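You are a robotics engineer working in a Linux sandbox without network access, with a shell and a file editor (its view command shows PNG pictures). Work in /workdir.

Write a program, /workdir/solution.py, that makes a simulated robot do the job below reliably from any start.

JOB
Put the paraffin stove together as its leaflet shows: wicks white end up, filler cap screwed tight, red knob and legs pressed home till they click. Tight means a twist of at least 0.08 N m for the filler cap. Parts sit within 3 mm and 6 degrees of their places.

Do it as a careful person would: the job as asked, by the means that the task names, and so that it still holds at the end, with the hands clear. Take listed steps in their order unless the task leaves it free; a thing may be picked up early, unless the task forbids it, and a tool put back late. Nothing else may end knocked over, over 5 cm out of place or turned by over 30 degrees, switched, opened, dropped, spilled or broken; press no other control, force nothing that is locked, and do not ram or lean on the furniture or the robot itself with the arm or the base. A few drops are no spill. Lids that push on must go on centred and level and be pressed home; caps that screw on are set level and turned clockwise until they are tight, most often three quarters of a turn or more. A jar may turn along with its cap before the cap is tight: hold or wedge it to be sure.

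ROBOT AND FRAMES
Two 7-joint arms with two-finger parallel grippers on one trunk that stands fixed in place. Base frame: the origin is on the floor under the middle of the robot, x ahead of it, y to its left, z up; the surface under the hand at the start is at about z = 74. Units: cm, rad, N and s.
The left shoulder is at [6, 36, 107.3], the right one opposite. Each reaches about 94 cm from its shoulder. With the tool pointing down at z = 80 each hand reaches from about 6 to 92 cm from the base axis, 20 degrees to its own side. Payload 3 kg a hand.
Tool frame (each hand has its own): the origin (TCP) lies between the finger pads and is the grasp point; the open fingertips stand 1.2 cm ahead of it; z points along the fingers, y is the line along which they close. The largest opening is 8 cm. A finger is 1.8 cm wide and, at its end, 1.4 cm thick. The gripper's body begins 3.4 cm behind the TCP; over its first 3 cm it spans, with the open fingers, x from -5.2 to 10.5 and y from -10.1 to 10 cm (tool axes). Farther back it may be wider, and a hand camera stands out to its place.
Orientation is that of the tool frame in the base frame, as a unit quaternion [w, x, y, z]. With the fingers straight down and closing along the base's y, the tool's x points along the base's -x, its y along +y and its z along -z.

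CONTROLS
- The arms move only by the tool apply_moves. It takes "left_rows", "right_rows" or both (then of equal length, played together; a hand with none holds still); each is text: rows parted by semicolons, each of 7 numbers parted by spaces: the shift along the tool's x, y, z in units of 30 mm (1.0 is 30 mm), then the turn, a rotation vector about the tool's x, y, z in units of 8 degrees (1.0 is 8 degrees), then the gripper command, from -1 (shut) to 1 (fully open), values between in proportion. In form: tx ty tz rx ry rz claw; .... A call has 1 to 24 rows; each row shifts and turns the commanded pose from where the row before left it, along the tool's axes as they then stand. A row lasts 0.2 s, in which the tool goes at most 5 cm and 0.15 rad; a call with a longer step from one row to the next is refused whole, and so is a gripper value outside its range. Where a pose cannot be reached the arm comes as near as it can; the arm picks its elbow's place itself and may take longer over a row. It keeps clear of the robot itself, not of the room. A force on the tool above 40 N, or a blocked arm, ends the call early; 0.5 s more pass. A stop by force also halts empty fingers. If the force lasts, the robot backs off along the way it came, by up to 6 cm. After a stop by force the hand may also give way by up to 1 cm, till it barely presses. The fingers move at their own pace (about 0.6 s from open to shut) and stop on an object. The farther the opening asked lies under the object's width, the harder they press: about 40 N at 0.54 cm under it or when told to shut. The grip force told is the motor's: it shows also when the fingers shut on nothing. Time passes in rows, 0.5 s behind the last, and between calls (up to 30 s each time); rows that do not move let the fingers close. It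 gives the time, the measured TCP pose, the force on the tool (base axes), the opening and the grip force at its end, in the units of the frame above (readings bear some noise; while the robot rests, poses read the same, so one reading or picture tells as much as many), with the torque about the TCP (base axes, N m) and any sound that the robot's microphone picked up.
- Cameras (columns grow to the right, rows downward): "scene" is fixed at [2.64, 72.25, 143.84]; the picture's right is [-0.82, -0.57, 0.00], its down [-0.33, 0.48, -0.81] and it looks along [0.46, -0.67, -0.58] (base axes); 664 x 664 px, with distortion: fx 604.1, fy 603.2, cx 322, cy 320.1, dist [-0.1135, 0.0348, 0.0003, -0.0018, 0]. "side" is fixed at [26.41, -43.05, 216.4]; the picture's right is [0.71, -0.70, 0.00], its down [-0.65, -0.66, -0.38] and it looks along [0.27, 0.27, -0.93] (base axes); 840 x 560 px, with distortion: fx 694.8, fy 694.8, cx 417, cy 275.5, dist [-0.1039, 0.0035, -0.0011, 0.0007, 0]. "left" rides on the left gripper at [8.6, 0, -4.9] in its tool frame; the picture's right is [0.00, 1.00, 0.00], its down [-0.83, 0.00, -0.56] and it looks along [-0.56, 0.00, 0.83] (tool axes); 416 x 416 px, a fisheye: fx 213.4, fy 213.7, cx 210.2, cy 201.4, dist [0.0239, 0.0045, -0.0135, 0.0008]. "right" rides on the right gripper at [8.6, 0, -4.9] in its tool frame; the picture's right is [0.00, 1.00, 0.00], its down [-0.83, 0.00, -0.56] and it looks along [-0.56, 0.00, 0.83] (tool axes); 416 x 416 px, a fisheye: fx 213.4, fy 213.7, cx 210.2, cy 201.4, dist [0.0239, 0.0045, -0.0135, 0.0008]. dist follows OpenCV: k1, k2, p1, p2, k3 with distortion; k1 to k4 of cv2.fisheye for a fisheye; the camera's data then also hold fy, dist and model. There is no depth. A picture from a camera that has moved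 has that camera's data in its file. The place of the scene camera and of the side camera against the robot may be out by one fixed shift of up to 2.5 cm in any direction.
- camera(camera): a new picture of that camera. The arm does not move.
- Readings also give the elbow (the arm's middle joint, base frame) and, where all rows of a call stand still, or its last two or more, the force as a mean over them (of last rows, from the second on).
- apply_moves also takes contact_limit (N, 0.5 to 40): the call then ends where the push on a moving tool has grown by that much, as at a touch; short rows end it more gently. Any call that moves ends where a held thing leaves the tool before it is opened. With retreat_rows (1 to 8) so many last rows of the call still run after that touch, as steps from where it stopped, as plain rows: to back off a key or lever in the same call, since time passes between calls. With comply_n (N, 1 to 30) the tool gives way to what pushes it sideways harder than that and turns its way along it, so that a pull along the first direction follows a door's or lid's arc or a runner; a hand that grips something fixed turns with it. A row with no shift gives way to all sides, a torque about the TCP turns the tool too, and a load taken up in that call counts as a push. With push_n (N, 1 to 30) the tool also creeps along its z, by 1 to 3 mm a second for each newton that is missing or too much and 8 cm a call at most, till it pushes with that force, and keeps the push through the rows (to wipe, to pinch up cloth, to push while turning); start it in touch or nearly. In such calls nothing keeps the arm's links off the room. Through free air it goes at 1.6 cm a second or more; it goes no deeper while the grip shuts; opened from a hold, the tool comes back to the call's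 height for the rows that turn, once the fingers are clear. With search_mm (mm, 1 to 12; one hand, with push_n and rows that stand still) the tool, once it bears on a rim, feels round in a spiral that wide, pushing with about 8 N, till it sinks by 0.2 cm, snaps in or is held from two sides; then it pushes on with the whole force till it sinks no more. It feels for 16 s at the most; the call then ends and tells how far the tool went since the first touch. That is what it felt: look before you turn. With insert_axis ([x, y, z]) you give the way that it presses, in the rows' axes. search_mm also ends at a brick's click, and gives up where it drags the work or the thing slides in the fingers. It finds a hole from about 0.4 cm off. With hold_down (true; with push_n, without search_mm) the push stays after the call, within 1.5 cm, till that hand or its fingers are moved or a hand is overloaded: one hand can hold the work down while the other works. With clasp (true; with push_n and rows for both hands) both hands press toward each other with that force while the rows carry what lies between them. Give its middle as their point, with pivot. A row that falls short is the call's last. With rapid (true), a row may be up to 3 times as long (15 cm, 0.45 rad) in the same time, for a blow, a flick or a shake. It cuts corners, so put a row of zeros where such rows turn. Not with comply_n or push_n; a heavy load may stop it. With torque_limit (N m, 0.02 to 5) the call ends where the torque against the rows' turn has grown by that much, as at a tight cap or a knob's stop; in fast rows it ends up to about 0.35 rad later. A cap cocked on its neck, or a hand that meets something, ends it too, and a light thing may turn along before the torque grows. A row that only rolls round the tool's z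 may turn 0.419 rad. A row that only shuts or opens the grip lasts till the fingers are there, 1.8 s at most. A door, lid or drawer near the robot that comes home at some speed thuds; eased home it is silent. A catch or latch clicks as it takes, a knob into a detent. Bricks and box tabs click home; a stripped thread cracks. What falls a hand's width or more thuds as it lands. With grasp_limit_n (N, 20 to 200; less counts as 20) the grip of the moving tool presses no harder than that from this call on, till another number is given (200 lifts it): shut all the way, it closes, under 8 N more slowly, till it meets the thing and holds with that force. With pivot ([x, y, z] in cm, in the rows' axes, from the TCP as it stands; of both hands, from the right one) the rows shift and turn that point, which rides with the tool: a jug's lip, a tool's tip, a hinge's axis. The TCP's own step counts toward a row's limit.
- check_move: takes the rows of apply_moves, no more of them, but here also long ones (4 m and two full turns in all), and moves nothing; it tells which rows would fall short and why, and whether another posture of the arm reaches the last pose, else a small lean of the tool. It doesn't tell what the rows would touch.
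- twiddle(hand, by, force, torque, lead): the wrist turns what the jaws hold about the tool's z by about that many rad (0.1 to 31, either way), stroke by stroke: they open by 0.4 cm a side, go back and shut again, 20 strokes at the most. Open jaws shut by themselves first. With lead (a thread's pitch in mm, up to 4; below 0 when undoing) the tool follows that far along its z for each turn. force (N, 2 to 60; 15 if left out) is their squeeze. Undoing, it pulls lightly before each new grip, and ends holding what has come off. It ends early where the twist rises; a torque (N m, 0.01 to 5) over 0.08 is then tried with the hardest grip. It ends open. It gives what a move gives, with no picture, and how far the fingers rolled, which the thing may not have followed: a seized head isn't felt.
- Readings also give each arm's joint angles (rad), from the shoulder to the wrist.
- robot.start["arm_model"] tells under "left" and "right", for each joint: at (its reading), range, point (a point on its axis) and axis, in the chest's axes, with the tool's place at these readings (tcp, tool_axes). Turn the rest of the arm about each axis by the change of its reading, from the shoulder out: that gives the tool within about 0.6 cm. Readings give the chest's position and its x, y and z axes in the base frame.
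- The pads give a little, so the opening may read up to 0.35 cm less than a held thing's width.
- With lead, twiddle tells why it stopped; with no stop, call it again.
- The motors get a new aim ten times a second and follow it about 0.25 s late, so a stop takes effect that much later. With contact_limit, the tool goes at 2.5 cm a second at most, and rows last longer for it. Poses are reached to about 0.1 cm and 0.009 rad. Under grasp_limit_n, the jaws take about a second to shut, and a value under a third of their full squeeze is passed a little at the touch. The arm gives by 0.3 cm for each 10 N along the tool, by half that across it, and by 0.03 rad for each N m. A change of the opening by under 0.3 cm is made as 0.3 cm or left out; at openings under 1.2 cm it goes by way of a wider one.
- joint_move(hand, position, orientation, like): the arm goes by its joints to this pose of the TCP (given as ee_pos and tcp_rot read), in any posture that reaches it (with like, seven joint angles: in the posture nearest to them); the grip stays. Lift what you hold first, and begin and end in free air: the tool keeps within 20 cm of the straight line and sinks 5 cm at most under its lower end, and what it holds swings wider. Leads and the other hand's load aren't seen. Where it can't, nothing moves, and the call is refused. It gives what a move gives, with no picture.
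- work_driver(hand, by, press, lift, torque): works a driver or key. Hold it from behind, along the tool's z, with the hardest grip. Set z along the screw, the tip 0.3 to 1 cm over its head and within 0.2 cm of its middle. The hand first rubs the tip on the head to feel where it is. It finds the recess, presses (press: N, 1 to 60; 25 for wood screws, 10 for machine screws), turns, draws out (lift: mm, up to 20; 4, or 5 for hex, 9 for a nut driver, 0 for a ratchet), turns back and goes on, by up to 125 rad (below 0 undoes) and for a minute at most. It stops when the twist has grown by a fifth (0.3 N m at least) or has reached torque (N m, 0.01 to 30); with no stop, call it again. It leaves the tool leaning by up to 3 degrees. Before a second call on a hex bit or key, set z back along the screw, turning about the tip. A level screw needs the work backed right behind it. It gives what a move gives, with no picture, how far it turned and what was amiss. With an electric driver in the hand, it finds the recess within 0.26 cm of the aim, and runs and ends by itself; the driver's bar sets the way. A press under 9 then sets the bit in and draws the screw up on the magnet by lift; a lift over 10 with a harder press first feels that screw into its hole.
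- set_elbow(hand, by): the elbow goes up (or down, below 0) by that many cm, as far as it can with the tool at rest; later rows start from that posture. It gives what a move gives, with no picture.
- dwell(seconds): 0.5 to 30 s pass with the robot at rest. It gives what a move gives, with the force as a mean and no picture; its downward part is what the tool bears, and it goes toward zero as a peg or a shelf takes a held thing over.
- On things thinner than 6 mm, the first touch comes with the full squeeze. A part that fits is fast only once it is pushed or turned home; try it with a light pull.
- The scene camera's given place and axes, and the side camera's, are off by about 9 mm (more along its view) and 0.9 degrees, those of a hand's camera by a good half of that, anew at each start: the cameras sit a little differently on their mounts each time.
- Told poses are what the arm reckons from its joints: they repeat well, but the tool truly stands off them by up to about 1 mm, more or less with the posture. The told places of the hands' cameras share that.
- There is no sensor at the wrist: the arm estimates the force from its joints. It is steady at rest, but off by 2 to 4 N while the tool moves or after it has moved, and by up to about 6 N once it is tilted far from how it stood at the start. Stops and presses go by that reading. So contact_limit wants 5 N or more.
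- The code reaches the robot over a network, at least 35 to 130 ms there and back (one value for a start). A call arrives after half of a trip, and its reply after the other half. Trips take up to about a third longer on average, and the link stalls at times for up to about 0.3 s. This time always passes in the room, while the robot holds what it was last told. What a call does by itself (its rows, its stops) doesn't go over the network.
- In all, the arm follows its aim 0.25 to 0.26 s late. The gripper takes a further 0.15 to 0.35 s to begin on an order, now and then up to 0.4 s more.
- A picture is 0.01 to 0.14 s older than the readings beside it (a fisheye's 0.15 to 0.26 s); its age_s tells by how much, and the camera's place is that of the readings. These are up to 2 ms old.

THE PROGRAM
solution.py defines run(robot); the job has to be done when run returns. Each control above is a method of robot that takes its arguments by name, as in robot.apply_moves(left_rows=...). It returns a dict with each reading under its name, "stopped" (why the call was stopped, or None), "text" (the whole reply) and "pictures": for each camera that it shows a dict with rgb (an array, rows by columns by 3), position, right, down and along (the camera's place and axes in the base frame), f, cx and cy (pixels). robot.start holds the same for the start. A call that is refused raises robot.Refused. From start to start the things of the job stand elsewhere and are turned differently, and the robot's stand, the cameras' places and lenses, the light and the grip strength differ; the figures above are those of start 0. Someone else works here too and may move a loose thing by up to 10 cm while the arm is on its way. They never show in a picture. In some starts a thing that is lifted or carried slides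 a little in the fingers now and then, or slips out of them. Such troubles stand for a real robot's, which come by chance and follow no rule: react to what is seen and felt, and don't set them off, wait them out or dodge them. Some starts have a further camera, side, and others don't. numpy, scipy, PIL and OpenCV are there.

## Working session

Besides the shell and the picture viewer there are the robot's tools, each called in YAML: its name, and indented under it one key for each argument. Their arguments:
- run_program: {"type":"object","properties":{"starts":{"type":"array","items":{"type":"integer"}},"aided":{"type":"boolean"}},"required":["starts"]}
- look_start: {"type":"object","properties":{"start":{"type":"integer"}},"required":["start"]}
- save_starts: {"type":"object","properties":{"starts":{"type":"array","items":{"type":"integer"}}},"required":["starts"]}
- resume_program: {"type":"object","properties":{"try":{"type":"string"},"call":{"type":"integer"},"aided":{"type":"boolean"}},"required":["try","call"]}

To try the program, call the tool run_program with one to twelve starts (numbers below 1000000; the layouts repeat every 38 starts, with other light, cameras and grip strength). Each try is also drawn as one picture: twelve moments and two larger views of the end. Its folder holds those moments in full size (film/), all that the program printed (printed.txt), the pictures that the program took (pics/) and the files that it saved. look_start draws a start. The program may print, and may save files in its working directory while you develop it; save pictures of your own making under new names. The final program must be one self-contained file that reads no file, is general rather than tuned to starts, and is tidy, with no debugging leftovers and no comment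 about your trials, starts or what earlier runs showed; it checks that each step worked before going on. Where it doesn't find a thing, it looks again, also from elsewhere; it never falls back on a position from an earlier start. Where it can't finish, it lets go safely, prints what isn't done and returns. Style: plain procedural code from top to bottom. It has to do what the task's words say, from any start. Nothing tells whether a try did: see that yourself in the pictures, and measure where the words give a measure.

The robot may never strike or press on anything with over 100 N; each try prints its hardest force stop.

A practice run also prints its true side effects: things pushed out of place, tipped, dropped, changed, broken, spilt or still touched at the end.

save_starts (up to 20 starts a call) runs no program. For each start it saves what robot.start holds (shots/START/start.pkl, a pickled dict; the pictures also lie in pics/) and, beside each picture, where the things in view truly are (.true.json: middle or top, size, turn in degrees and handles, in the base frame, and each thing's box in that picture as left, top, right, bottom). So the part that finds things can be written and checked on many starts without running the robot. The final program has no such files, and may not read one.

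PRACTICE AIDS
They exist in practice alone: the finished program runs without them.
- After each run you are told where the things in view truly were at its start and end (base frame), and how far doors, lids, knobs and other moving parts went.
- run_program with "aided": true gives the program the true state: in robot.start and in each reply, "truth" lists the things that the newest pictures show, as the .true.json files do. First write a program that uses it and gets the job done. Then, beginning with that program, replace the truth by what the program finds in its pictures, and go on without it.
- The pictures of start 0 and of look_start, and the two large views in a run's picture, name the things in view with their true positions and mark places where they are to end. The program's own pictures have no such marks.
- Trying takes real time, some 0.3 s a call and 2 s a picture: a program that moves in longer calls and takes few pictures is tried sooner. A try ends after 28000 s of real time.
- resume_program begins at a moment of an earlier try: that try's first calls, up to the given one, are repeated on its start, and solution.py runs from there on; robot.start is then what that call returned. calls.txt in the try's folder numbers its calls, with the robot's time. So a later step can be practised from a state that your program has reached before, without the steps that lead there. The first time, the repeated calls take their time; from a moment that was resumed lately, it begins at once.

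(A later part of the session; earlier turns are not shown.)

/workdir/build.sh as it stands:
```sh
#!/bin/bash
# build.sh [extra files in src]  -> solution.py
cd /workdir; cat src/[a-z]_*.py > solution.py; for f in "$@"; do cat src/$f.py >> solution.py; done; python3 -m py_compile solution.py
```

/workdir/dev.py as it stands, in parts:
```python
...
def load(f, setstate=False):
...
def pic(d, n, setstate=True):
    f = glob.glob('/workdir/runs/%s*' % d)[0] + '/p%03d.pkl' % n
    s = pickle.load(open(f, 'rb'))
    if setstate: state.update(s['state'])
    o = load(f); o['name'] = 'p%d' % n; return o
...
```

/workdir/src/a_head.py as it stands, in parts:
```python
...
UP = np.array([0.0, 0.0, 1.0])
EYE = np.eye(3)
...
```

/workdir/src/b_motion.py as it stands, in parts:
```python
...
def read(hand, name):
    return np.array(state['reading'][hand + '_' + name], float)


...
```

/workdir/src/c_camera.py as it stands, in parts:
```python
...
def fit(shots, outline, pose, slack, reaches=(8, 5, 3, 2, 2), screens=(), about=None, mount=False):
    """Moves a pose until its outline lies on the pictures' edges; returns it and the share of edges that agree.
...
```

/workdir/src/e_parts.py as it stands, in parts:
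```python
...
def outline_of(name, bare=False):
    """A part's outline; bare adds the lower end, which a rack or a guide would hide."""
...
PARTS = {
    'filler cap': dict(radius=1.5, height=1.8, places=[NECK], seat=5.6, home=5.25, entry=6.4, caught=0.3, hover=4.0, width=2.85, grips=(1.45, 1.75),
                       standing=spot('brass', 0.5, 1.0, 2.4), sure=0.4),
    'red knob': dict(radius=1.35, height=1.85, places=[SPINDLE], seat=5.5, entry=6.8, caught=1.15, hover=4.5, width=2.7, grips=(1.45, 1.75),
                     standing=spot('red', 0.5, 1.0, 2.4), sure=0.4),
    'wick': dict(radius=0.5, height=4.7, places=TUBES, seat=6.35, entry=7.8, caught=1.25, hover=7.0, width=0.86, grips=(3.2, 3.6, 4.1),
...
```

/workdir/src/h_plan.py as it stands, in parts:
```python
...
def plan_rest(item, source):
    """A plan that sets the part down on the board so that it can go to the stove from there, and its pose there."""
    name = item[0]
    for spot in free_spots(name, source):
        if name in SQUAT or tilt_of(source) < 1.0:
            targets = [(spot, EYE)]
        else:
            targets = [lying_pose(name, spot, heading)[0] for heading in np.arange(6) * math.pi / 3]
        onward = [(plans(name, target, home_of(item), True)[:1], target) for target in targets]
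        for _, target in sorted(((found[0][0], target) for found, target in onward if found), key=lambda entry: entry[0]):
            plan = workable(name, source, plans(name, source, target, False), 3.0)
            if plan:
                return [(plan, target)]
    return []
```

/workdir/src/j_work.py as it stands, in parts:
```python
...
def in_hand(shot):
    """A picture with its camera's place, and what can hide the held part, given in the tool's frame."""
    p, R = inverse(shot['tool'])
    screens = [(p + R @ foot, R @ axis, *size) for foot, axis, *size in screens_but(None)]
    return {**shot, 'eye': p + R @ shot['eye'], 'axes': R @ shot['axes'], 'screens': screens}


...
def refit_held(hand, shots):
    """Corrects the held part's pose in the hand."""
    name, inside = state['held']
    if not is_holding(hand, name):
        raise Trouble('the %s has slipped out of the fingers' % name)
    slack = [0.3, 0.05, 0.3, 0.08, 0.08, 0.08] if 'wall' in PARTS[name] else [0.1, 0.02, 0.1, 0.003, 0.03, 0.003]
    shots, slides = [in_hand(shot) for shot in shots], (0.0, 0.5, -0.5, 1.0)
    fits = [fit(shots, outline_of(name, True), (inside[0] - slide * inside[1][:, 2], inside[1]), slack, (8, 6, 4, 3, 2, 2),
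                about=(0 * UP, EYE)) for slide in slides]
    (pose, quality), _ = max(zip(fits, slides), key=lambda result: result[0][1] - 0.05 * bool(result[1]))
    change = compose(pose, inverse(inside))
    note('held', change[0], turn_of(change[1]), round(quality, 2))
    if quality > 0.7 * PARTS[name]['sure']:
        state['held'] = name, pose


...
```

```bash
cd /workdir; cat hh.py dev.py sm.py lg.sh rs.sh
```

```text
# re-evaluates in-hand fits
exec(open('/workdir/dev.py').read())
import re,collections
S=collections.defaultdict(list); out=[]
def note(*a): out.append(a)
def is_holding(h,n): return True
for pat in sys.argv[2:]:
  for d in sorted(glob.glob('/workdir/runs/%s*'%pat)):
    run=d.split('/')[-1]
    for l in open(d+'/log.txt'):
        m=re.match(r'\s*\d+ p(\d+) held',l)
        if m:
            n=int(m.group(1)); name=pickle.load(open(d+'/p%03d.pkl'%n,'rb'))['state']['held'][0]
            if not any(k in name for k in sys.argv[1].split(',')): continue
            shots=[pic(run,n-1),pic(run,n)]; refit_held(shots[0]['hand'],shots); a=out[-1]
            v=np.r_[a[1],a[2],a[3]]; S[name].append(v)
            if np.abs(v[:3]).max()>.2 or np.abs(v[3:6]).max()>.03: print(run,n,name,v.round(2))
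for k,v in S.items(): v=np.array(v); print(k,len(v),'mean',v.mean(0).round(3),'std',v.std(0).round(3))
import pickle, glob, json, sys, time
for _f in sorted(glob.glob('/workdir/src/[a-z]_*.py')): exec(compile(open(_f).read(), _f, 'exec'))
np.set_printoptions(precision=3, suppress=True, linewidth=160)
state.update(done=set(), mount={h: np.zeros(6) for h in SIDE}, balance={h: np.ones(3, np.float32) for h in SIDE})
def load(f, setstate=False):
    s = pickle.load(open(f, 'rb'))
    h = s['hand']; q = Rotation.from_matrix(s['tool'][1]).as_quat()
    state['reading'] = {h + '_tcp_rot': [q[3], *q[:3]], h + '_ee_pos': s['tool'][0], h + '_opening': s['gap']}
    pic = dict(rgb=s['raw'], position=s['eye'], right=s['axes'][:, 0], down=s['axes'][:, 1], along=s['axes'][:, 2], f=s['focus'][0], fy=s['focus'][1], cx=s['centre'][0], cy=s['centre'][1], dist=s['lens'])
    if setstate:
        state['mount'] = dict(s['mount']); state['done'] = set(s['done'])
        if s['tank'] is not None: state['tank'] = s['tank']
    o = make_shot(h, pic); o['raw'] = s['raw']; o['truth'] = s.get('truth'); o['name'] = f.split('/')[-1][:-4]; o['extra'] = s.get('extra'); return o
def truth(s):
    T = {}
    for f in sorted(glob.glob(f'/workdir/shots/{s % 38}/pics/*.true.json')):
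        for t in json.load(open(f))['things']: T[(t['name'], tuple(t['centre']))] = t
    return list(T.values())
def draw(shot, items=(), sc=2, at=None, half=60):
    im = cv2.resize(np.ascontiguousarray(shot['raw'][:, :, ::-1]), None, fx=sc, fy=sc, interpolation=cv2.INTER_CUBIC)
    for outline, (p, R) in items:
        for c in outline((camera(shot)[0] - p) @ R):
            for u in project(shot, p + c[2] @ R.T): cv2.circle(im, tuple((((u + 0.5) * sc - 0.5) * 16).astype(int)), 12, (255, 0, 255), -1, cv2.LINE_AA, 4)
    if at is not None:
        u = project(shot, at) * sc; im = cv2.getRectSubPix(im, (int(2 * half * sc), int(2 * half * sc)), (float(u[0]), float(u[1])))
    cv2.putText(im, shot['name'], (4, 14), 0, 0.45, (0, 255, 255), 1)
    return im
def show(ims, cols, out='/workdir/pics/v.png'):
    h = max(i.shape[0] for i in ims); w = max(i.shape[1] for i in ims)
    ims = [cv2.copyMakeBorder(i, 0, h - i.shape[0], 0, w - i.shape[1], 0) for i in ims]
    while len(ims) % cols: ims.append(np.zeros_like(ims[0]))
    cv2.imwrite(out, np.vstack([np.hstack(ims[i:i + cols]) for i in range(0, len(ims), cols)]))
def dataset(s, run='008', fresh=False):
    """per-hand calibration; returns cal+survey shots"""
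    import os
    d = f'/workdir/runs/{run}_start{s}'; cache = f'/tmp/cal_{run}_{s}.pkl'
    state['mount'] = {h: np.zeros(6) for h in SIDE}; state['done'] = set(); state['tanks'] = {}
    state['balance'] = {h: np.ones(3, np.float32) for h in SIDE}
    if os.path.exists(cache) and not fresh: state.update(pickle.load(open(cache, 'rb')))
    else:
        for h in SIDE:
            cal = [load(f'{d}/cal_{h}{k}.pkl') for k in range(5)]
            c, sc = tank_middle(cal[:1]); yaw = tank_yaw(cal[:1], c)
            state['tank'], q = fit(cal, tank_outline, (at_height(c, BOARD), turn(UP * yaw)), [2, 2, 0.02, 0.001, 0.001, 0.1], (16, 12, 8, 6, 4, 3, 2, 2, 2), mount=True)
            state['tanks'][h] = state['tank']; state['q_' + h] = (round(sc, 2), round(q, 2))
            state['balance'][h] = white_balance(cal, state['tank'][0])
        pickle.dump({k: state[k] for k in ('mount', 'tanks', 'tank', 'balance')}, open(cache, 'wb'))
    return [load(f'{d}/cal_{h}0.pkl') for h in SIDE] + [load(f'{d}/sv_{h}{k}.pkl') for h in SIDE for k in range(3)]
STARTS = (0, 4, 5, 8, 13, 14, 16, 18, 20, 23, 28)
TN = {'filler cap': 'filler cap', 'wick': 'wick', 'leg': 'stove leg', 'inner sleeve': 'inner flame sleeve', 'outer sleeve': 'outer flame sleeve', 'heat shield': 'heat shield', 'pan support': 'pan support', 'red knob': 'xx'}
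FN = {'filler cap': 'cap', 'wick': 'wicks', 'leg': 'legs', 'inner sleeve': 'inner', 'outer sleeve': 'outer', 'heat shield': 'shield', 'pan support': 'pan', 'red knob': 'knob'}
def trues(s, name): return [t for t in truth(s) if t['name'] == TN[name]]
def scene(s):
    import os
    shots = dataset(s); c = f'/tmp/board_{s}.pkl'
    if not os.path.exists(c):
        state['board'], q = find_board(shots); pickle.dump((state['board'], find_leaflet(shots)[1:]), open(c, 'wb'))
    state['board'], state['leaflet'] = pickle.load(open(c, 'rb'))
    return shots
def note(*a): print(*a)
def spy(*a): pass
def cp(d, n=0):
    import os
    d = glob.glob('/workdir/runs/%s*' % d)[0]
    state.update(pickle.load(open('%s/cp_%02d.pkl' % (d, n), 'rb'))); return d
def pic(d, n, setstate=True):
    f = glob.glob('/workdir/runs/%s*' % d)[0] + '/p%03d.pkl' % n
    s = pickle.load(open(f, 'rb'))
    if setstate: state.update(s['state'])
    o = load(f); o['name'] = 'p%d' % n; return o
def fake_robot():
    global in_reach, use
    use = lambda hand: None
    state.setdefault('tried', [])
    in_reach = lambda hand, poses: all(stretch(hand, p) < 71.6 for p in poses)
def tell_plan(item, source, plan):
    c, hand, grip, pk, pt = plan
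    note('PLAN', item, hand, 'cost %.2f' % c, 'src', source[0].round(1), 'tilt %.2f' % tilt_of(source), 'grip', grip[0].round(1), 'lean %.2f' % angle(-UP, grip[1][:, 2]),
         'yaws %.2f %.2f' % (yaw_and_lean(hand, pk)[0], yaw_and_lean(hand, pt)[0]), 'stretch %.1f %.1f' % (stretch(hand, pk), stretch(hand, pt)))
import sys,glob,re,numpy as np
# anomalies in the logs of a run
def nums(t): return [float(v) for v in re.findall(r'-?\d+\.?\d*(?:e-?\d+)?',t)]
for d in sorted(glob.glob('/workdir/runs/%s*'%sys.argv[1]),key=lambda d:int(d.split('start')[-1])):
    L=open(d+'/log.txt').read().split('\n'); out=[]; cur=''; n=0
    for l in L:
        m=re.match(r'\s*(\d+) (p\d+) (.*)',l)
        if not m: continue
        t,p,b=m.groups(); b=b.strip(); bad=False
        if b.startswith('checkpoint'): n=int(b.split()[1])
        if b.startswith('PLAN'): cur=re.search(r"\('([a-z ]+)'",b).group(1); bad=cur=='rest' or float(re.search(r'lean (\S+)',b).group(1))>.6
        if b.startswith(('TROUBLE','end ','NOTE')) or 'search_mm' in b: bad=True
        if b.startswith('spy over') and 'thought [' in b and '[] thought' not in b:
            a,c=b.split('thought'); a=nums(a); c=nums(c); e=np.abs(np.array(a[:3])-c[:3]); bad=0.2<e.max()<5 or a[3]>3
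        if b.startswith('spy end') and '[] thought' not in b: bad=nums(b.split('thought')[0])[3]>2
        if b.startswith('pick'): v=nums(b.split('shift')[1]); bad=max(map(abs,v[:3]))>.3 or v[3]<.45
        if b.startswith('held'): v=nums(b); bad=max(map(abs,v[:3]))>.25 or max(map(abs,v[3:6]))>.06 or v[6]<.35
        if b.startswith('tank') and 'shift' in b: v=nums(b.split('shift')[1]); bad=max(map(abs,v[:3]))>.2 or v[4]<.5
        if b.startswith('home'): v=nums(b); bad=max(map(abs,v[:2]))>.25 or abs(v[2]+(.4 if cur=='filler cap' else 0))>.25 or v[3]>.05 or v[4]<.35
        if bad: out.append('  %s %s %s: %s'%(t,p,cur[:6],re.sub(r'\s+',' ',b)[:170]))
    print('==',d.split('/')[-1],'done',n); print('\n'.join(out[:int(sys.argv[2]) if len(sys.argv)>2 else 14]))
#!/bin/bash
# lg.sh run [grep-pattern] : shows the log without the survey
for d in /workdir/runs/$1*; do echo "== $d"; awk 'f; /checkpoint 0/{f=1}' $d/log.txt | grep -v checkpoint | grep -E "${2:-.}" | cut -c1-${W:-200} | tail -${N:-60}; done
#!/bin/bash
# rs.sh run_dir n : prepares a resume from checkpoint n, prints the call number
t=$(grep -E "checkpoint $2\$" /workdir/runs/$1/log.txt | tail -1 | awk '{print $1}'); echo "$1 $2" > /workdir/resume.txt
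awk -v t=$t '$2<t+0.55{n=$1; l=$0} END{print l}' /workdir/runs/$1/calls.txt
```

```bash
cd /workdir && cat > hs.py <<'EOF'
# quality by slide
exec(open('/workdir/dev.py').read())
import re,collections
S=collections.defaultdict(list)
for pat in sys.argv[2:]:
  for d in sorted(glob.glob('/workdir/runs/%s*'%pat)):
    run=d.split('/')[-1]
    for l in open(d+'/log.txt'):
        m=re.match(r'\s*\d+ p(\d+) held',l)
        if m:
            n=int(m.group(1)); name,inside=pickle.load(open(d+'/p%03d.pkl'%n,'rb'))['state']['held']
            if not any(k in name for k in sys.argv[1].split(',')): continue
            shots=[in_hand(s) for s in (pic(run,n-1),pic(run,n))]
            slack = [0.3, 0.05, 0.3, 0.08, 0.08, 0.08] if 'wall' in PARTS[name] else [0.1, 0.02, 0.1, 0.003, 0.03, 0.003]
            o=[]
            for slide in (0,.5,-.5,1.0):
                pose,q=fit(shots, outline_of(name, True), (inside[0] - slide * inside[1][:, 2], inside[1]), slack, (8, 6, 4, 3, 2, 2), about=(0 * UP, EYE))
                o.append(((inside[0]-pose[0])@inside[1][:,2],q))
            print(run,n,name[:5],' '.join('%5.2f:%.2f'%v for v in o))
EOF
python3 hs.py leg,shield 024 | head -40
```

```text
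024_start14 113 heat   0.09:0.58  0.22:0.68  0.08:0.61  0.60:0.65
024_start14 118 leg  0.02:0.70  0.44:0.60 -0.51:0.44  1.00:0.43
024_start14 123 leg -0.03:0.64  0.50:0.62 -0.47:0.62  0.97:0.56
024_start14 128 leg  0.03:0.57  0.49:0.56 -0.49:0.62  0.95:0.50
024_start18 117 heat   0.16:0.59  0.19:0.74  0.03:0.52  0.21:0.75
024_start18 122 leg -0.00:0.84  0.46:0.62 -0.48:0.83  0.97:0.59
024_start18 127 leg -0.01:0.76  0.45:0.58 -0.50:0.75  0.96:0.48
024_start18 132 leg -0.01:0.79  0.48:0.60 -0.50:0.74  0.98:0.57
024_start23 109 heat   0.15:0.56  0.18:0.58  0.02:0.48  0.50:0.68
024_start23 114 leg  0.00:0.63  0.46:0.57 -0.49:0.68  0.98:0.47
024_start23 119 leg -0.01:0.78  0.47:0.66 -0.49:0.78  0.98:0.61
024_start23 124 leg  0.03:0.64  0.51:0.57 -0.47:0.60  0.99:0.52
024_start23 126 leg  0.01:0.55  0.48:0.52 -0.47:0.50  0.96:0.48
024_start23 128 leg -0.02:0.66  0.42:0.51 -0.49:0.67  0.97:0.50
024_start5 110 heat   0.06:0.64  0.06:0.66  0.06:0.65  0.06:0.64
024_start5 115 leg -0.02:0.83  0.51:0.61 -0.48:0.73  0.97:0.58
024_start5 120 leg  0.03:0.78  0.50:0.63 -0.46:0.66  0.99:0.59
024_start5 125 leg  0.05:0.80  0.50:0.58 -0.50:0.79  0.99:0.48
```

```bash
cd /workdir && sed -i 's/result\[0\]\[1\] - 0.05 \* bool(result\[1\])/result[0][1] - 0.12 * bool(result[1])/' src/j_work.py && grep -n "0.12 \* bool" src/j_work.py && rm -f resume.txt && ./build.sh dbg
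```

```text
74:    (pose, quality), _ = max(zip(fits, slides), key=lambda result: result[0][1] - 0.12 * bool(result[1]))
```

run_program:
  starts: [0,3,6,7,8,10]
  aided: true

```text
start 0: the program crashed; ended at 797 s after 389 calls; force stops 0; side effects: none; picture: runs/026_start0/film.png
truly, at the start (base frame, cm): stove tank middle [68.9, 7.3, 79.1], turned -3.0 degrees; wick middle [46.1, -14.4, 77.5], turned -93.0 degrees; wick middle [45.9, -18.4, 77.5], turned -93.0 degrees; wick middle [45.7, -22.4, 77.5], turned -93.0 degrees; wick middle [45.5, -26.4, 77.5], turned -93.0 degrees; wick middle [51.1, -14.6, 77.5], turned -93.0 degrees; wick middle [50.9, -18.6, 77.5], turned -93.0 degrees; wick middle [50.7, -22.6, 77.5], turned -93.0 degrees; heat shield middle [60.5, -33.1, 80.0], turned -178.0 degrees; wick middle [50.5, -26.6, 77.5], turned -93.0 degrees; inner flame sleeve middle [79.2, -31.7, 76.8], turned -96.0 degrees; outer flame sleeve middle [68.5, -16.5, 79.3], turned -93.0 degrees; pan support middle [69.6, 34.3, 76.6], turned -21.0 degrees; stove leg middle [48.9, 36.5, 81.5], turned -93.0 degrees; stove leg middle [48.7, 31.0, 81.5], turned -93.0 degrees; filler cap middle [43.4, 36.3, 75.6], turned 132.0 degrees
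truly, at the end (base frame, cm): stove tank middle [68.9, 7.4, 79.1], turned -3.0 degrees; wick middle [70.6, 10.9, 83.9], turned -60.0 degrees; wick middle [65.4, 9.0, 83.9], turned -80.0 degrees; wick middle [67.3, 3.8, 83.9], turned -73.0 degrees; wick middle [72.5, 5.7, 83.9], turned -93.0 degrees; wick middle [72.6, 8.7, 83.9], turned -77.0 degrees; wick middle [67.6, 11.0, 83.9], turned -11.0 degrees; wick middle [65.3, 6.0, 83.9], turned -87.0 degrees; heat shield middle [60.5, -33.1, 80.0], turned -178.0 degrees; wick middle [70.3, 3.7, 83.9], turned 79.0 degrees; inner flame sleeve middle [79.2, -31.7, 76.8], turned -96.0 degrees; outer flame sleeve middle [68.5, -16.5, 79.3], turned -93.0 degrees; pan support middle [69.6, 34.3, 76.6], turned -21.0 degrees; stove leg middle [48.9, 36.5, 81.5], turned -93.0 degrees; stove leg middle [48.7, 31.0, 81.5], turned -93.0 degrees; filler cap middle [76.4, 0.4, 81.3], turned -95.0 degrees
Traceback (most recent call last):
  File "solution.py", line 1706, in run
    insist(assemble, item, attempts=ATTEMPTS)
    ~~~~~~^^^^^^^^^^^^^^^^^^^^^^^^^^^^^^^^^^^
  File "solution.py", line 1664, in insist
    return step(*arguments, attempt)
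  File "solution.py", line 1689, in assemble
    bring_home(item, attempt > 0)
    ~~~~~~~~~~^^^^^^^^^^^^^^^^^^^
  File "solution.py", line 1630, in bring_home
    options = [(plan, None)] * bool(plan) + plan_rest(item, source)
                                            ~~~~~~~~~^^^^^^^^^^^^^^
  File "solution.py", line 1184, in plan_rest
    onward = [(plans(name, target, home_of(item), True)[:1], target) for target in targets]
               ~~~~~^^^^^^^^^^^^^^^^^^^^^^^^^^^^^^^^^^^
  File "solution.py", line 1117, in plans
    for cost, *hold in grips_for(name, source, target):
                       ~~~~~~~~~^^^^^^^^^^^^^^^^^^^^^^
  File "solution.py", line 1046, in grips_for
    heights, backs = part['grips'], (0.0, 0.25, 0.5, 0.8) if tilt_of(source) > 1.0 or name in SQUAT else (0.0,)
                                                             ~~~~~~~^^^^^^^^
  File "solution.py", line 757, in tilt_of
    return angle(UP, pose[1][:, 2])
                     ~~~~~~~^^^^^^
IndexError: invalid index to scalar variable.

start 3: the program ran to its end; ended at 1133 s after 558 calls; force stops 0; side effects: none; picture: runs/026_start3/film.png
truly, at the start (base frame, cm): stove tank middle [61.5, -0.5, 79.1], turned -86.0 degrees; wick middle [53.8, -18.6, 77.5], turned -86.0 degrees; wick middle [54.2, -22.6, 77.5], turned -86.0 degrees; wick middle [54.5, -26.6, 77.5], turned -86.0 degrees; wick middle [54.8, -30.6, 77.5], turned -86.0 degrees; wick middle [58.8, -18.3, 77.5], turned -86.0 degrees; wick middle [59.1, -22.2, 77.5], turned -86.0 degrees; wick middle [59.4, -26.2, 77.5], turned -86.0 degrees; heat shield middle [71.8, -38.7, 80.0], turned 4.0 degrees; wick middle [59.8, -30.2, 77.5], turned -86.0 degrees; inner flame sleeve middle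 [53.0, -39.0, 79.5], turned -15.0 degrees; outer flame sleeve middle [76.3, -17.9, 79.3], turned -86.0 degrees; pan support middle [75.7, 32.3, 76.6], turned -97.0 degrees; stove leg middle [50.4, 32.2, 81.5], turned -86.0 degrees; stove leg middle [50.8, 26.8, 81.5], turned -86.0 degrees; filler cap middle [49.7, 21.8, 76.1], turned 65.0 degrees
truly, at the end (base frame, cm): stove tank middle [61.4, -0.5, 79.1], turned -86.0 degrees; wick middle [65.2, -1.7, 83.9], turned -80.0 degrees; wick middle [62.7, 3.2, 83.9], turned -56.0 degrees; wick middle [57.8, 0.7, 83.9], turned -51.0 degrees; wick middle [60.2, -4.2, 83.9], turned 28.0 degrees; wick middle [63.2, -4.0, 83.9], turned -80.0 degrees; wick middle [64.9, 1.2, 83.9], turned -68.0 degrees; wick middle [59.7, 3.0, 83.9], turned -138.0 degrees; heat shield middle [61.4, -0.6, 86.3], turned 32.0 degrees; wick middle [58.0, -2.3, 83.9], turned -15.0 degrees; inner flame sleeve middle [61.5, -0.5, 85.9], turned 14.0 degrees; outer flame sleeve middle [61.5, -0.5, 85.7], turned -73.0 degrees; pan support middle [61.5, -0.5, 93.0], turned -86.0 degrees; stove leg middle [65.5, 7.8, 86.7], turned -143.0 degrees; stove leg middle [66.6, -8.1, 86.7], turned -91.0 degrees; filler cap middle [55.5, -8.8, 81.4], turned 72.0 degrees
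The stove is put together.

start 6: the program ran to its end; ended at 1257 s after 657 calls; force stops 0; side effects: none; picture: runs/026_start6/film.png
truly, at the start (base frame, cm): stove tank middle [51.5, 4.4, 79.1], turned -92.0 degrees; wick middle [42.0, -12.8, 77.5], turned -92.0 degrees; wick middle [41.8, -16.8, 77.5], turned -92.0 degrees; wick middle [41.7, -20.8, 77.5], turned -92.0 degrees; wick middle [41.6, -24.8, 77.5], turned -92.0 degrees; wick middle [47.0, -13.0, 77.5], turned -92.0 degrees; wick middle [46.8, -17.0, 77.5], turned -92.0 degrees; wick middle [46.7, -21.0, 77.5], turned -92.0 degrees; heat shield middle [68.3, -32.4, 79.9], turned 5.0 degrees; wick middle [46.6, -25.0, 77.5], turned -92.0 degrees; inner flame sleeve middle [44.3, -45.2, 76.8], turned -176.0 degrees; outer flame sleeve middle [70.7, -7.2, 79.3], turned 87.0 degrees; pan support middle [63.1, 33.8, 76.6], turned -138.0 degrees; stove leg middle [44.1, 38.2, 81.5], turned -92.0 degrees; stove leg middle [43.9, 32.7, 81.5], turned -92.0 degrees; filler cap middle [41.6, 28.6, 76.1], turned -72.0 degrees
truly, at the end (base frame, cm): stove tank middle [51.5, 4.4, 79.1], turned -92.0 degrees; wick middle [55.0, 2.7, 83.9], turned -35.0 degrees; wick middle [53.1, 7.9, 83.9], turned -36.0 degrees; wick middle [48.0, 6.0, 83.9], turned -82.0 degrees; wick middle [49.9, 0.8, 83.9], turned -29.0 degrees; wick middle [52.9, 0.7, 83.9], turned -76.0 degrees; wick middle [55.2, 5.7, 83.9], turned -70.0 degrees; wick middle [50.1, 8.0, 83.9], turned -30.0 degrees; heat shield middle [51.5, 4.3, 86.3], turned 29.0 degrees; wick middle [47.8, 3.0, 83.9], turned -68.0 degrees; inner flame sleeve middle [51.6, 4.3, 85.9], turned -91.0 degrees; outer flame sleeve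 middle [51.6, 4.4, 85.7], turned 100.0 degrees; pan support middle [51.5, 4.4, 92.9], turned 148.0 degrees; stove leg middle [56.4, 12.2, 86.7], turned -148.0 degrees; stove leg middle [55.9, -3.8, 86.7], turned -109.0 degrees; filler cap middle [44.7, -3.2, 81.4], turned 151.0 degrees
Trying again: stopped in row 4 (right hand): the force on the tool changed by as much as was asked; the commanded pose now lies on the row's line, as far along as the tool got
Trying again: stopped in row 4 (right hand): the force on the tool changed by as much as was asked; the commanded pose now lies on the row's line, as far along as the tool got
The stove is put together.

start 7: the program crashed; ended at 1261 s after 621 calls; force stops 0; side effects: none; picture: runs/026_start7/film.png
truly, at the start (base frame, cm): stove tank middle [52.4, 16.5, 79.1], turned -92.0 degrees; wick middle [42.8, -0.7, 77.5], turned -92.0 degrees; wick middle [42.7, -4.7, 77.5], turned -92.0 degrees; wick middle [42.5, -8.7, 77.5], turned -92.0 degrees; wick middle [42.4, -12.7, 77.5], turned -92.0 degrees; wick middle [47.8, -0.8, 77.5], turned -92.0 degrees; wick middle [47.7, -4.8, 77.5], turned -92.0 degrees; wick middle [47.5, -8.8, 77.5], turned -92.0 degrees; heat shield middle [62.8, -24.2, 80.0], turned -44.0 degrees; wick middle [47.4, -12.8, 77.5], turned -92.0 degrees; inner flame sleeve middle [47.4, -25.7, 79.5], turned 93.0 degrees; outer flame sleeve middle [62.4, -3.3, 79.3], turned 172.0 degrees; pan support middle [63.7, 53.1, 76.6], turned -159.0 degrees; stove leg middle [45.0, 50.3, 81.5], turned -92.0 degrees; stove leg middle [44.8, 44.8, 81.5], turned -92.0 degrees; filler cap middle [44.2, 32.0, 76.1], turned -28.0 degrees
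truly, at the end (base frame, cm): stove tank middle [52.4, 16.5, 79.1], turned -92.0 degrees; wick middle [56.0, 14.9, 83.9], turned -89.0 degrees; wick middle [54.0, 20.0, 83.9], turned -72.0 degrees; wick middle [48.9, 18.1, 83.9], turned -82.0 degrees; wick middle [50.8, 12.9, 83.9], turned -29.0 degrees; wick middle [53.8, 12.8, 83.9], turned -44.0 degrees; wick middle [56.1, 17.9, 83.9], turned -48.0 degrees; wick middle [51.1, 20.1, 83.9], turned -27.0 degrees; heat shield middle [52.4, 16.5, 86.3], turned -13.0 degrees; wick middle [48.8, 15.1, 83.9], turned -68.0 degrees; inner flame sleeve middle [52.5, 16.5, 85.9], turned 149.0 degrees; outer flame sleeve middle [52.5, 16.5, 85.7], turned -177.0 degrees; pan support middle [63.7, 53.1, 76.6], turned -159.0 degrees; stove leg middle [56.8, 8.4, 86.7], turned -107.0 degrees; stove leg middle [43.3, 43.4, 82.2], turned -107.0 degrees; filler cap middle [45.6, 8.9, 81.4], turned -91.0 degrees
Trying again: the red knob is not where it was
Trying again: the right hand did not get to its place
Trying again: stopped in row 4 (left hand): the held thing left the tool; the commanded pose is now the measured one
Traceback (most recent call last):
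  File "solution.py", line 1706, in run
    insist(assemble, item, attempts=ATTEMPTS)
    ~~~~~~^^^^^^^^^^^^^^^^^^^^^^^^^^^^^^^^^^^
  File "solution.py", line 1664, in insist
    return step(*arguments, attempt)
  File "solution.py", line 1689, in assemble
    bring_home(item, attempt > 0)
    ~~~~~~~~~~^^^^^^^^^^^^^^^^^^^
  File "solution.py", line 1630, in bring_home
    options = [(plan, None)] * bool(plan) + plan_rest(item, source)
                                            ~~~~~~~~~^^^^^^^^^^^^^^
  File "solution.py", line 1184, in plan_rest
    onward = [(plans(name, target, home_of(item), True)[:1], target) for target in targets]
               ~~~~~^^^^^^^^^^^^^^^^^^^^^^^^^^^^^^^^^^^
  File "solution.py", line 1117, in plans
    for cost, *hold in grips_for(name, source, target):
                       ~~~~~~~~~^^^^^^^^^^^^^^^^^^^^^^
  File "solution.py", line 1046, in grips_for
    heights, backs = part['grips'], (0.0, 0.25, 0.5, 0.8) if tilt_of(source) > 1.0 or name in SQUAT else (0.0,)
                                                             ~~~~~~~^^^^^^^^
  File "solution.py", line 757, in tilt_of
    return angle(UP, pose[1][:, 2])
                     ~~~~~~~^^^^^^
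IndexError: invalid index to scalar variable.

start 8: the program ran to its end; ended at 1275 s after 642 calls; force stops 0; side effects: none; picture: runs/026_start8/film.png
truly, at the start (base frame, cm): stove tank middle [54.7, -1.9, 79.1], turned -91.0 degrees; wick middle [45.3, -19.2, 77.5], turned -91.0 degrees; wick middle [45.2, -23.2, 77.5], turned -91.0 degrees; wick middle [45.2, -27.2, 77.5], turned -91.0 degrees; wick middle [45.1, -31.2, 77.5], turned -91.0 degrees; wick middle [50.3, -19.4, 77.5], turned -91.0 degrees; wick middle [50.2, -23.4, 77.5], turned -91.0 degrees; wick middle [50.2, -27.3, 77.5], turned -91.0 degrees; heat shield middle [63.2, -37.0, 80.0], turned -17.0 degrees; wick middle [50.1, -31.3, 77.5], turned -91.0 degrees; inner flame sleeve middle [42.1, -37.7, 79.5], turned -158.0 degrees; outer flame sleeve middle [76.2, -5.2, 79.1], turned -20.0 degrees; pan support middle [64.1, 38.2, 76.6], turned -146.0 degrees; stove leg middle [46.9, 31.7, 81.5], turned -91.0 degrees; stove leg middle [46.8, 26.2, 81.5], turned -91.0 degrees; filler cap middle [43.4, 14.8, 76.1], turned 41.0 degrees
truly, at the end (base frame, cm): stove tank middle [54.7, -1.9, 79.1], turned -91.0 degrees; wick middle [58.2, -3.5, 83.9], turned -39.0 degrees; wick middle [56.2, 1.6, 83.9], turned -52.0 degrees; wick middle [51.1, -0.4, 83.9], turned -78.0 degrees; wick middle [53.1, -5.5, 83.9], turned 11.0 degrees; wick middle [56.0, -5.6, 83.9], turned -82.0 degrees; wick middle [58.3, -0.5, 83.9], turned -70.0 degrees; wick middle [53.3, 1.7, 83.9], turned -62.0 degrees; heat shield middle [54.6, -1.9, 86.3], turned 11.0 degrees; wick middle [51.0, -3.4, 83.9], turned -6.0 degrees; inner flame sleeve middle [54.7, -2.0, 85.9], turned -119.0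 degrees; outer flame sleeve middle [54.7, -1.9, 85.7], turned -41.0 degrees; pan support middle [54.7, -2.0, 93.0], turned 148.0 degrees; stove leg middle [59.5, 5.9, 86.7], turned -149.0 degrees; stove leg middle [59.1, -10.0, 86.7], turned -108.0 degrees; filler cap middle [47.9, -9.6, 81.3], turned 8.0 degrees
Trying again: stopped in row 7 (right hand): the force on the tool changed by as much as was asked; the commanded pose now lies on the row's line, as far along as the tool got
Trying again: stopped in row 7 (left hand): the force on the tool changed by as much as was asked; the commanded pose now lies on the row's line, as far along as the tool got
The stove is put together.

start 10: the program ran to its end; ended at 1108 s after 566 calls; force stops 0; side effects: none; picture: runs/026_start10/film.png
truly, at the start (base frame, cm): stove tank middle [67.1, 1.1, 79.1], turned 79.0 degrees; wick middle [46.4, -21.9, 77.5], turned -88.0 degrees; wick middle [46.5, -25.9, 77.5], turned -88.0 degrees; wick middle [46.7, -29.9, 77.5], turned -88.0 degrees; wick middle [46.8, -33.9, 77.5], turned -88.0 degrees; wick middle [51.4, -21.7, 77.5], turned -88.0 degrees; wick middle [51.5, -25.7, 77.5], turned -88.0 degrees; wick middle [51.7, -29.7, 77.5], turned -88.0 degrees; heat shield middle [71.6, -44.4, 79.7], turned -133.0 degrees; wick middle [51.8, -33.7, 77.5], turned -88.0 degrees; inner flame sleeve middle [54.7, -41.2, 79.5], turned -43.0 degrees; outer flame sleeve middle [58.9, -20.8, 79.3], turned 2.0 degrees; pan support middle [63.6, 33.5, 76.6], turned 140.0 degrees; stove leg middle [45.3, 29.1, 81.5], turned -88.0 degrees; stove leg middle [45.5, 23.6, 81.5], turned -88.0 degrees; filler cap middle [44.7, 42.3, 74.9], turned 32.0 degrees
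truly, at the end (base frame, cm): stove tank middle [67.2, 1.1, 79.1], turned 79.0 degrees; wick middle [63.9, 3.3, 83.9], turned -52.0 degrees; wick middle [65.1, -2.1, 83.9], turned -55.0 degrees; wick middle [70.4, -1.0, 83.9], turned -73.0 degrees; wick middle [69.3, 4.4, 83.9], turned -51.0 degrees; wick middle [66.4, 4.9, 83.9], turned 26.0 degrees; wick middle [63.3, 0.3, 83.9], turned -23.0 degrees; wick middle [67.9, -2.7, 83.9], turned -117.0 degrees; heat shield middle [67.1, 1.1, 86.3], turned -106.0 degrees; wick middle [71.0, 1.9, 83.9], turned -38.0 degrees; inner flame sleeve middle [67.2, 1.1, 85.9], turned 0.0 degrees; outer flame sleeve middle [67.2, 1.1, 85.7], turned 13.0 degrees; pan support middle [67.2, 1.1, 92.9], turned 79.0 degrees; stove leg middle [61.2, -5.8, 86.7], turned -149.0 degrees; stove leg middle [64.1, 9.8, 86.7], turned -98.0 degrees; filler cap middle [75.1, 7.6, 81.3], turned -41.0 degrees
The stove is put together.
```

```bash
cd /workdir && sed -i 's/targets = \[lying_pose(name, spot, heading)\[0\] for heading/targets = [lying_pose(name, spot, heading) for heading/' src/h_plan.py && grep -n "targets = " src/h_plan.py && python3 sm.py 026 20
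```

```text
153:            targets = [(spot, EYE)]
155:            targets = [lying_pose(name, spot, heading) for heading in np.arange(6) * math.pi / 3]
== 026_start0 done 10
  123 p23 rest: PLAN ('rest', array([46.88, 11.63, 75.2 ])) right cost 3.76 src [44. 36.17 74.83] tilt 0.61 grip [0.04 0. 1.7 ] lean 0.15 yaws -0.30 1.92 stretch 70.6 56.3
  217 p32 filler: home [ 0. -0.03 -0.07] 0.005 0.74
  392 p40 tighte: NOTE untwist [-0.54 -0.8 -0.01 2.75 -0.01 1.19 -0.55] [ 31.99 -52.05 108.01] None
  486 p50 wick: home [-0.03 0.03 0.39] 0.007 0.64
  525 p55 wick: home [ 0. -0.03 0.26] 0.001 0.46
  642 p70 wick: home [0.01 0. 0.28] 0.006 0.58
  728 p80 wick: home [-0.04 -0.02 0.36] 0.008 0.55
  735 p81 wick: pick wick [ 45.5 -26.4 75.2] shift [-0.04 0.01 -0. ] 0.44
  789 p89 wick: end -1 0.0 0.159 0.25
  789 p89 wick: end -1 8.6 0.278 0.0
  796 p90 wick: end 1 0.0 0.161 0.0
  796 p90 wick: end 1 8.6 0.315 0.35
== 026_start3 done 17
  167 p28 filler: tank [61.39 -0.58 75.18] shift [-0.01 -0.04 -0.02] 0.0019 0.49
  167 p28 filler: home [-0.05 0.09 0. ] 0.01 0.74
  384 p39 red kn: search {'search_mm': 4} [-0.15 0.08 0.4 ] the left tool went since the first touch: [-0.12, 0.07, -0.88]
  412 p42 wick: pick wick [ 58.78 -18.31 75.2 ] shift [-0.02 0.02 -0. ] 0.43
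  1013 p115 leg: home [ 0.12 -0.35 -0.11] 0.027 0.46
  1066 p119 leg: NOTE untwist [ 0.16 -0.97 -0.6 2.72 -0.5 1.33 -0.08] [ 32. 52.02 107.96] None
== 026_start6 done 17
  165 p28 filler: home [ 0.02 0.11 -0.07] 0.014 0.74
  356 p37 red kn: TROUBLE (('red knob', 0),) stopped in row 4 (right hand): the force on the tool changed by as much as was asked; the commanded pose now lies on the row's line, as far alo
  403 p41 red kn: TROUBLE (('red knob', 0),) stopped in row 4 (right hand): the force on the tool changed by as much as was asked; the commanded pose now lies on the row's line, as far alo
  414 p41 red kn: NOTE untwist [-0.55 -0.8 -0.01 2.75 -0.01 1.19 -0.55] [ 32.04 -51.98 108.01] None
  537 p58 red kn: NOTE untwist [-0.54 -0.8 -0.01 2.75 -0.01 1.19 -0.55] [ 32.03 -52.03 108. ] None
  786 p90 wick: pick wick [ 46.45 -25.33 75.2 ] shift [-0.16 -0.33 -0. ] 0.35
  876 p103 wick: end -1 0.0 0.129 0.38
  876 p103 wick: end -1 8.6 0.167 0.0
  883 p104 wick: end 1 0.0 0.304 0.0
  883 p104 wick: end 1 8.6 0.238 0.37
  883 p104 inner : PLAN ('inner sleeve', 0) right cost 1.53 src [ 44.07 -41.02 76.81] tilt 1.57 grip [0.22 0. 7.31] lean 1.10 yaws 1.63 1.71 stretch 37.4 66.3
  1010 p121 heat s: pick heat shield [ 68.27 -32.3 75.2 ] shift [ 0.04 -0.03 0. ] 0.43
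  1151 p134 leg: NOTE untwist [ 0.16 -0.97 -0.6 2.72 -0.5 1.34 -0.08] [ 31.96 52.01 108. ] None
== 026_start7 done 15
  157 p28 filler: home [-0.01 0.01 -0.01] 0.005 0.79
  333 p36 rest: PLAN ('rest', array([43.32, 34.2 , 75.2 ])) right cost 7.25 src [39.36 40.53 74.7 ] tilt 0.56 grip [-0.12 0. 1.97] lean 0.50 yaws 2.66 0.00 stretch 70.3 67.9
  398 p41 red kn: pick red knob [43.95 34.06 75.19] shift [ 0.44 -0.12 0. ] 0.02
  398 p41 red kn: TROUBLE (('red knob', 0),) the red knob is not where it was
  484 p50 wick: TROUBLE (('wick', 0),) the right hand did not get to its place right hand out of reach, approached as far as the arm can: row 9 (row 9: joint 1 at its end (1 is at the sh
  496 p50 wick: NOTE untwist [-0.54 -0.81 -0.01 2.75 -0.01 1.19 -0.55] [ 32. -52.03 107.97] None
  1047 p118 leg: TROUBLE (('leg', 0),) stopped in row 4 (left hand): the held thing left the tool; the commanded pose is now the measured one
  1124 p127 leg: pick leg [44.84 55.83 75.2 ] shift [-0.32 0.05 -0. ] 0.78
== 026_start8 done 17
  155 p28 filler: home [ 0. -0.05 -0.06] 0.006 0.88
  334 p36 rest: PLAN ('rest', array([45.43, 15.68, 75.2 ])) right cost 2.32 src [41.46 22.88 74.71] tilt 0.57 grip [0.04 0. 1.7 ] lean 0.15 yaws 0.05 1.40 stretch 57.0 59.7
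  609 p66 wick: TROUBLE (('wick', 4),) stopped in row 7 (right hand): the force on the tool changed by as much as was asked; the commanded pose now lies on the row's line, as far along a
  646 p70 wick: TROUBLE (('wick', 4),) stopped in row 7 (left hand): the force on the tool changed by as much as was asked; the commanded pose now lies on the row's line, as far along as
  806 p93 wick: home [-0.03 -0.02 0.41] 0.005 0.5
  868 p99 wick: NOTE untwist [-0.54 -0.8 -0.01 2.75 -0.01 1.19 -0.55] [ 32.04 -52.02 108.01] None
== 026_start10 done 17
  156 p28 filler: home [ 0.02 -0.06 -0.05] 0.01 0.8
  560 p59 wick: search {'search_mm': 4} [-0.06 0.08 0.15] the left tool went since the first touch: [-0.09, 0.05, -1.08]
  864 p101 heat s: pick heat shield [ 71.29 -43.75 75.15] shift [-0.03 0.1 -0. ] 0.31
  890 p103 heat s: spy over [([67.1, 1.0, 87.7], 1)] thought [67.22 1.24 87.66] [([67.1, 1.2, 79.1], 79.0)]
  933 p108 leg: spy over [([64.2, 9.7, 89.2], 1)] thought [64.12 9.93 89.17] [([67.1, 1.2, 79.1], 79.0)]
  1050 p120 leg: home [ 0.02 -0.04 0.53] 0.007 0.63
  1102 p128 pan su: tank [67.21 1.24 75.21] shift [0.05 0.03 0.01] 0.0015 0.44
```

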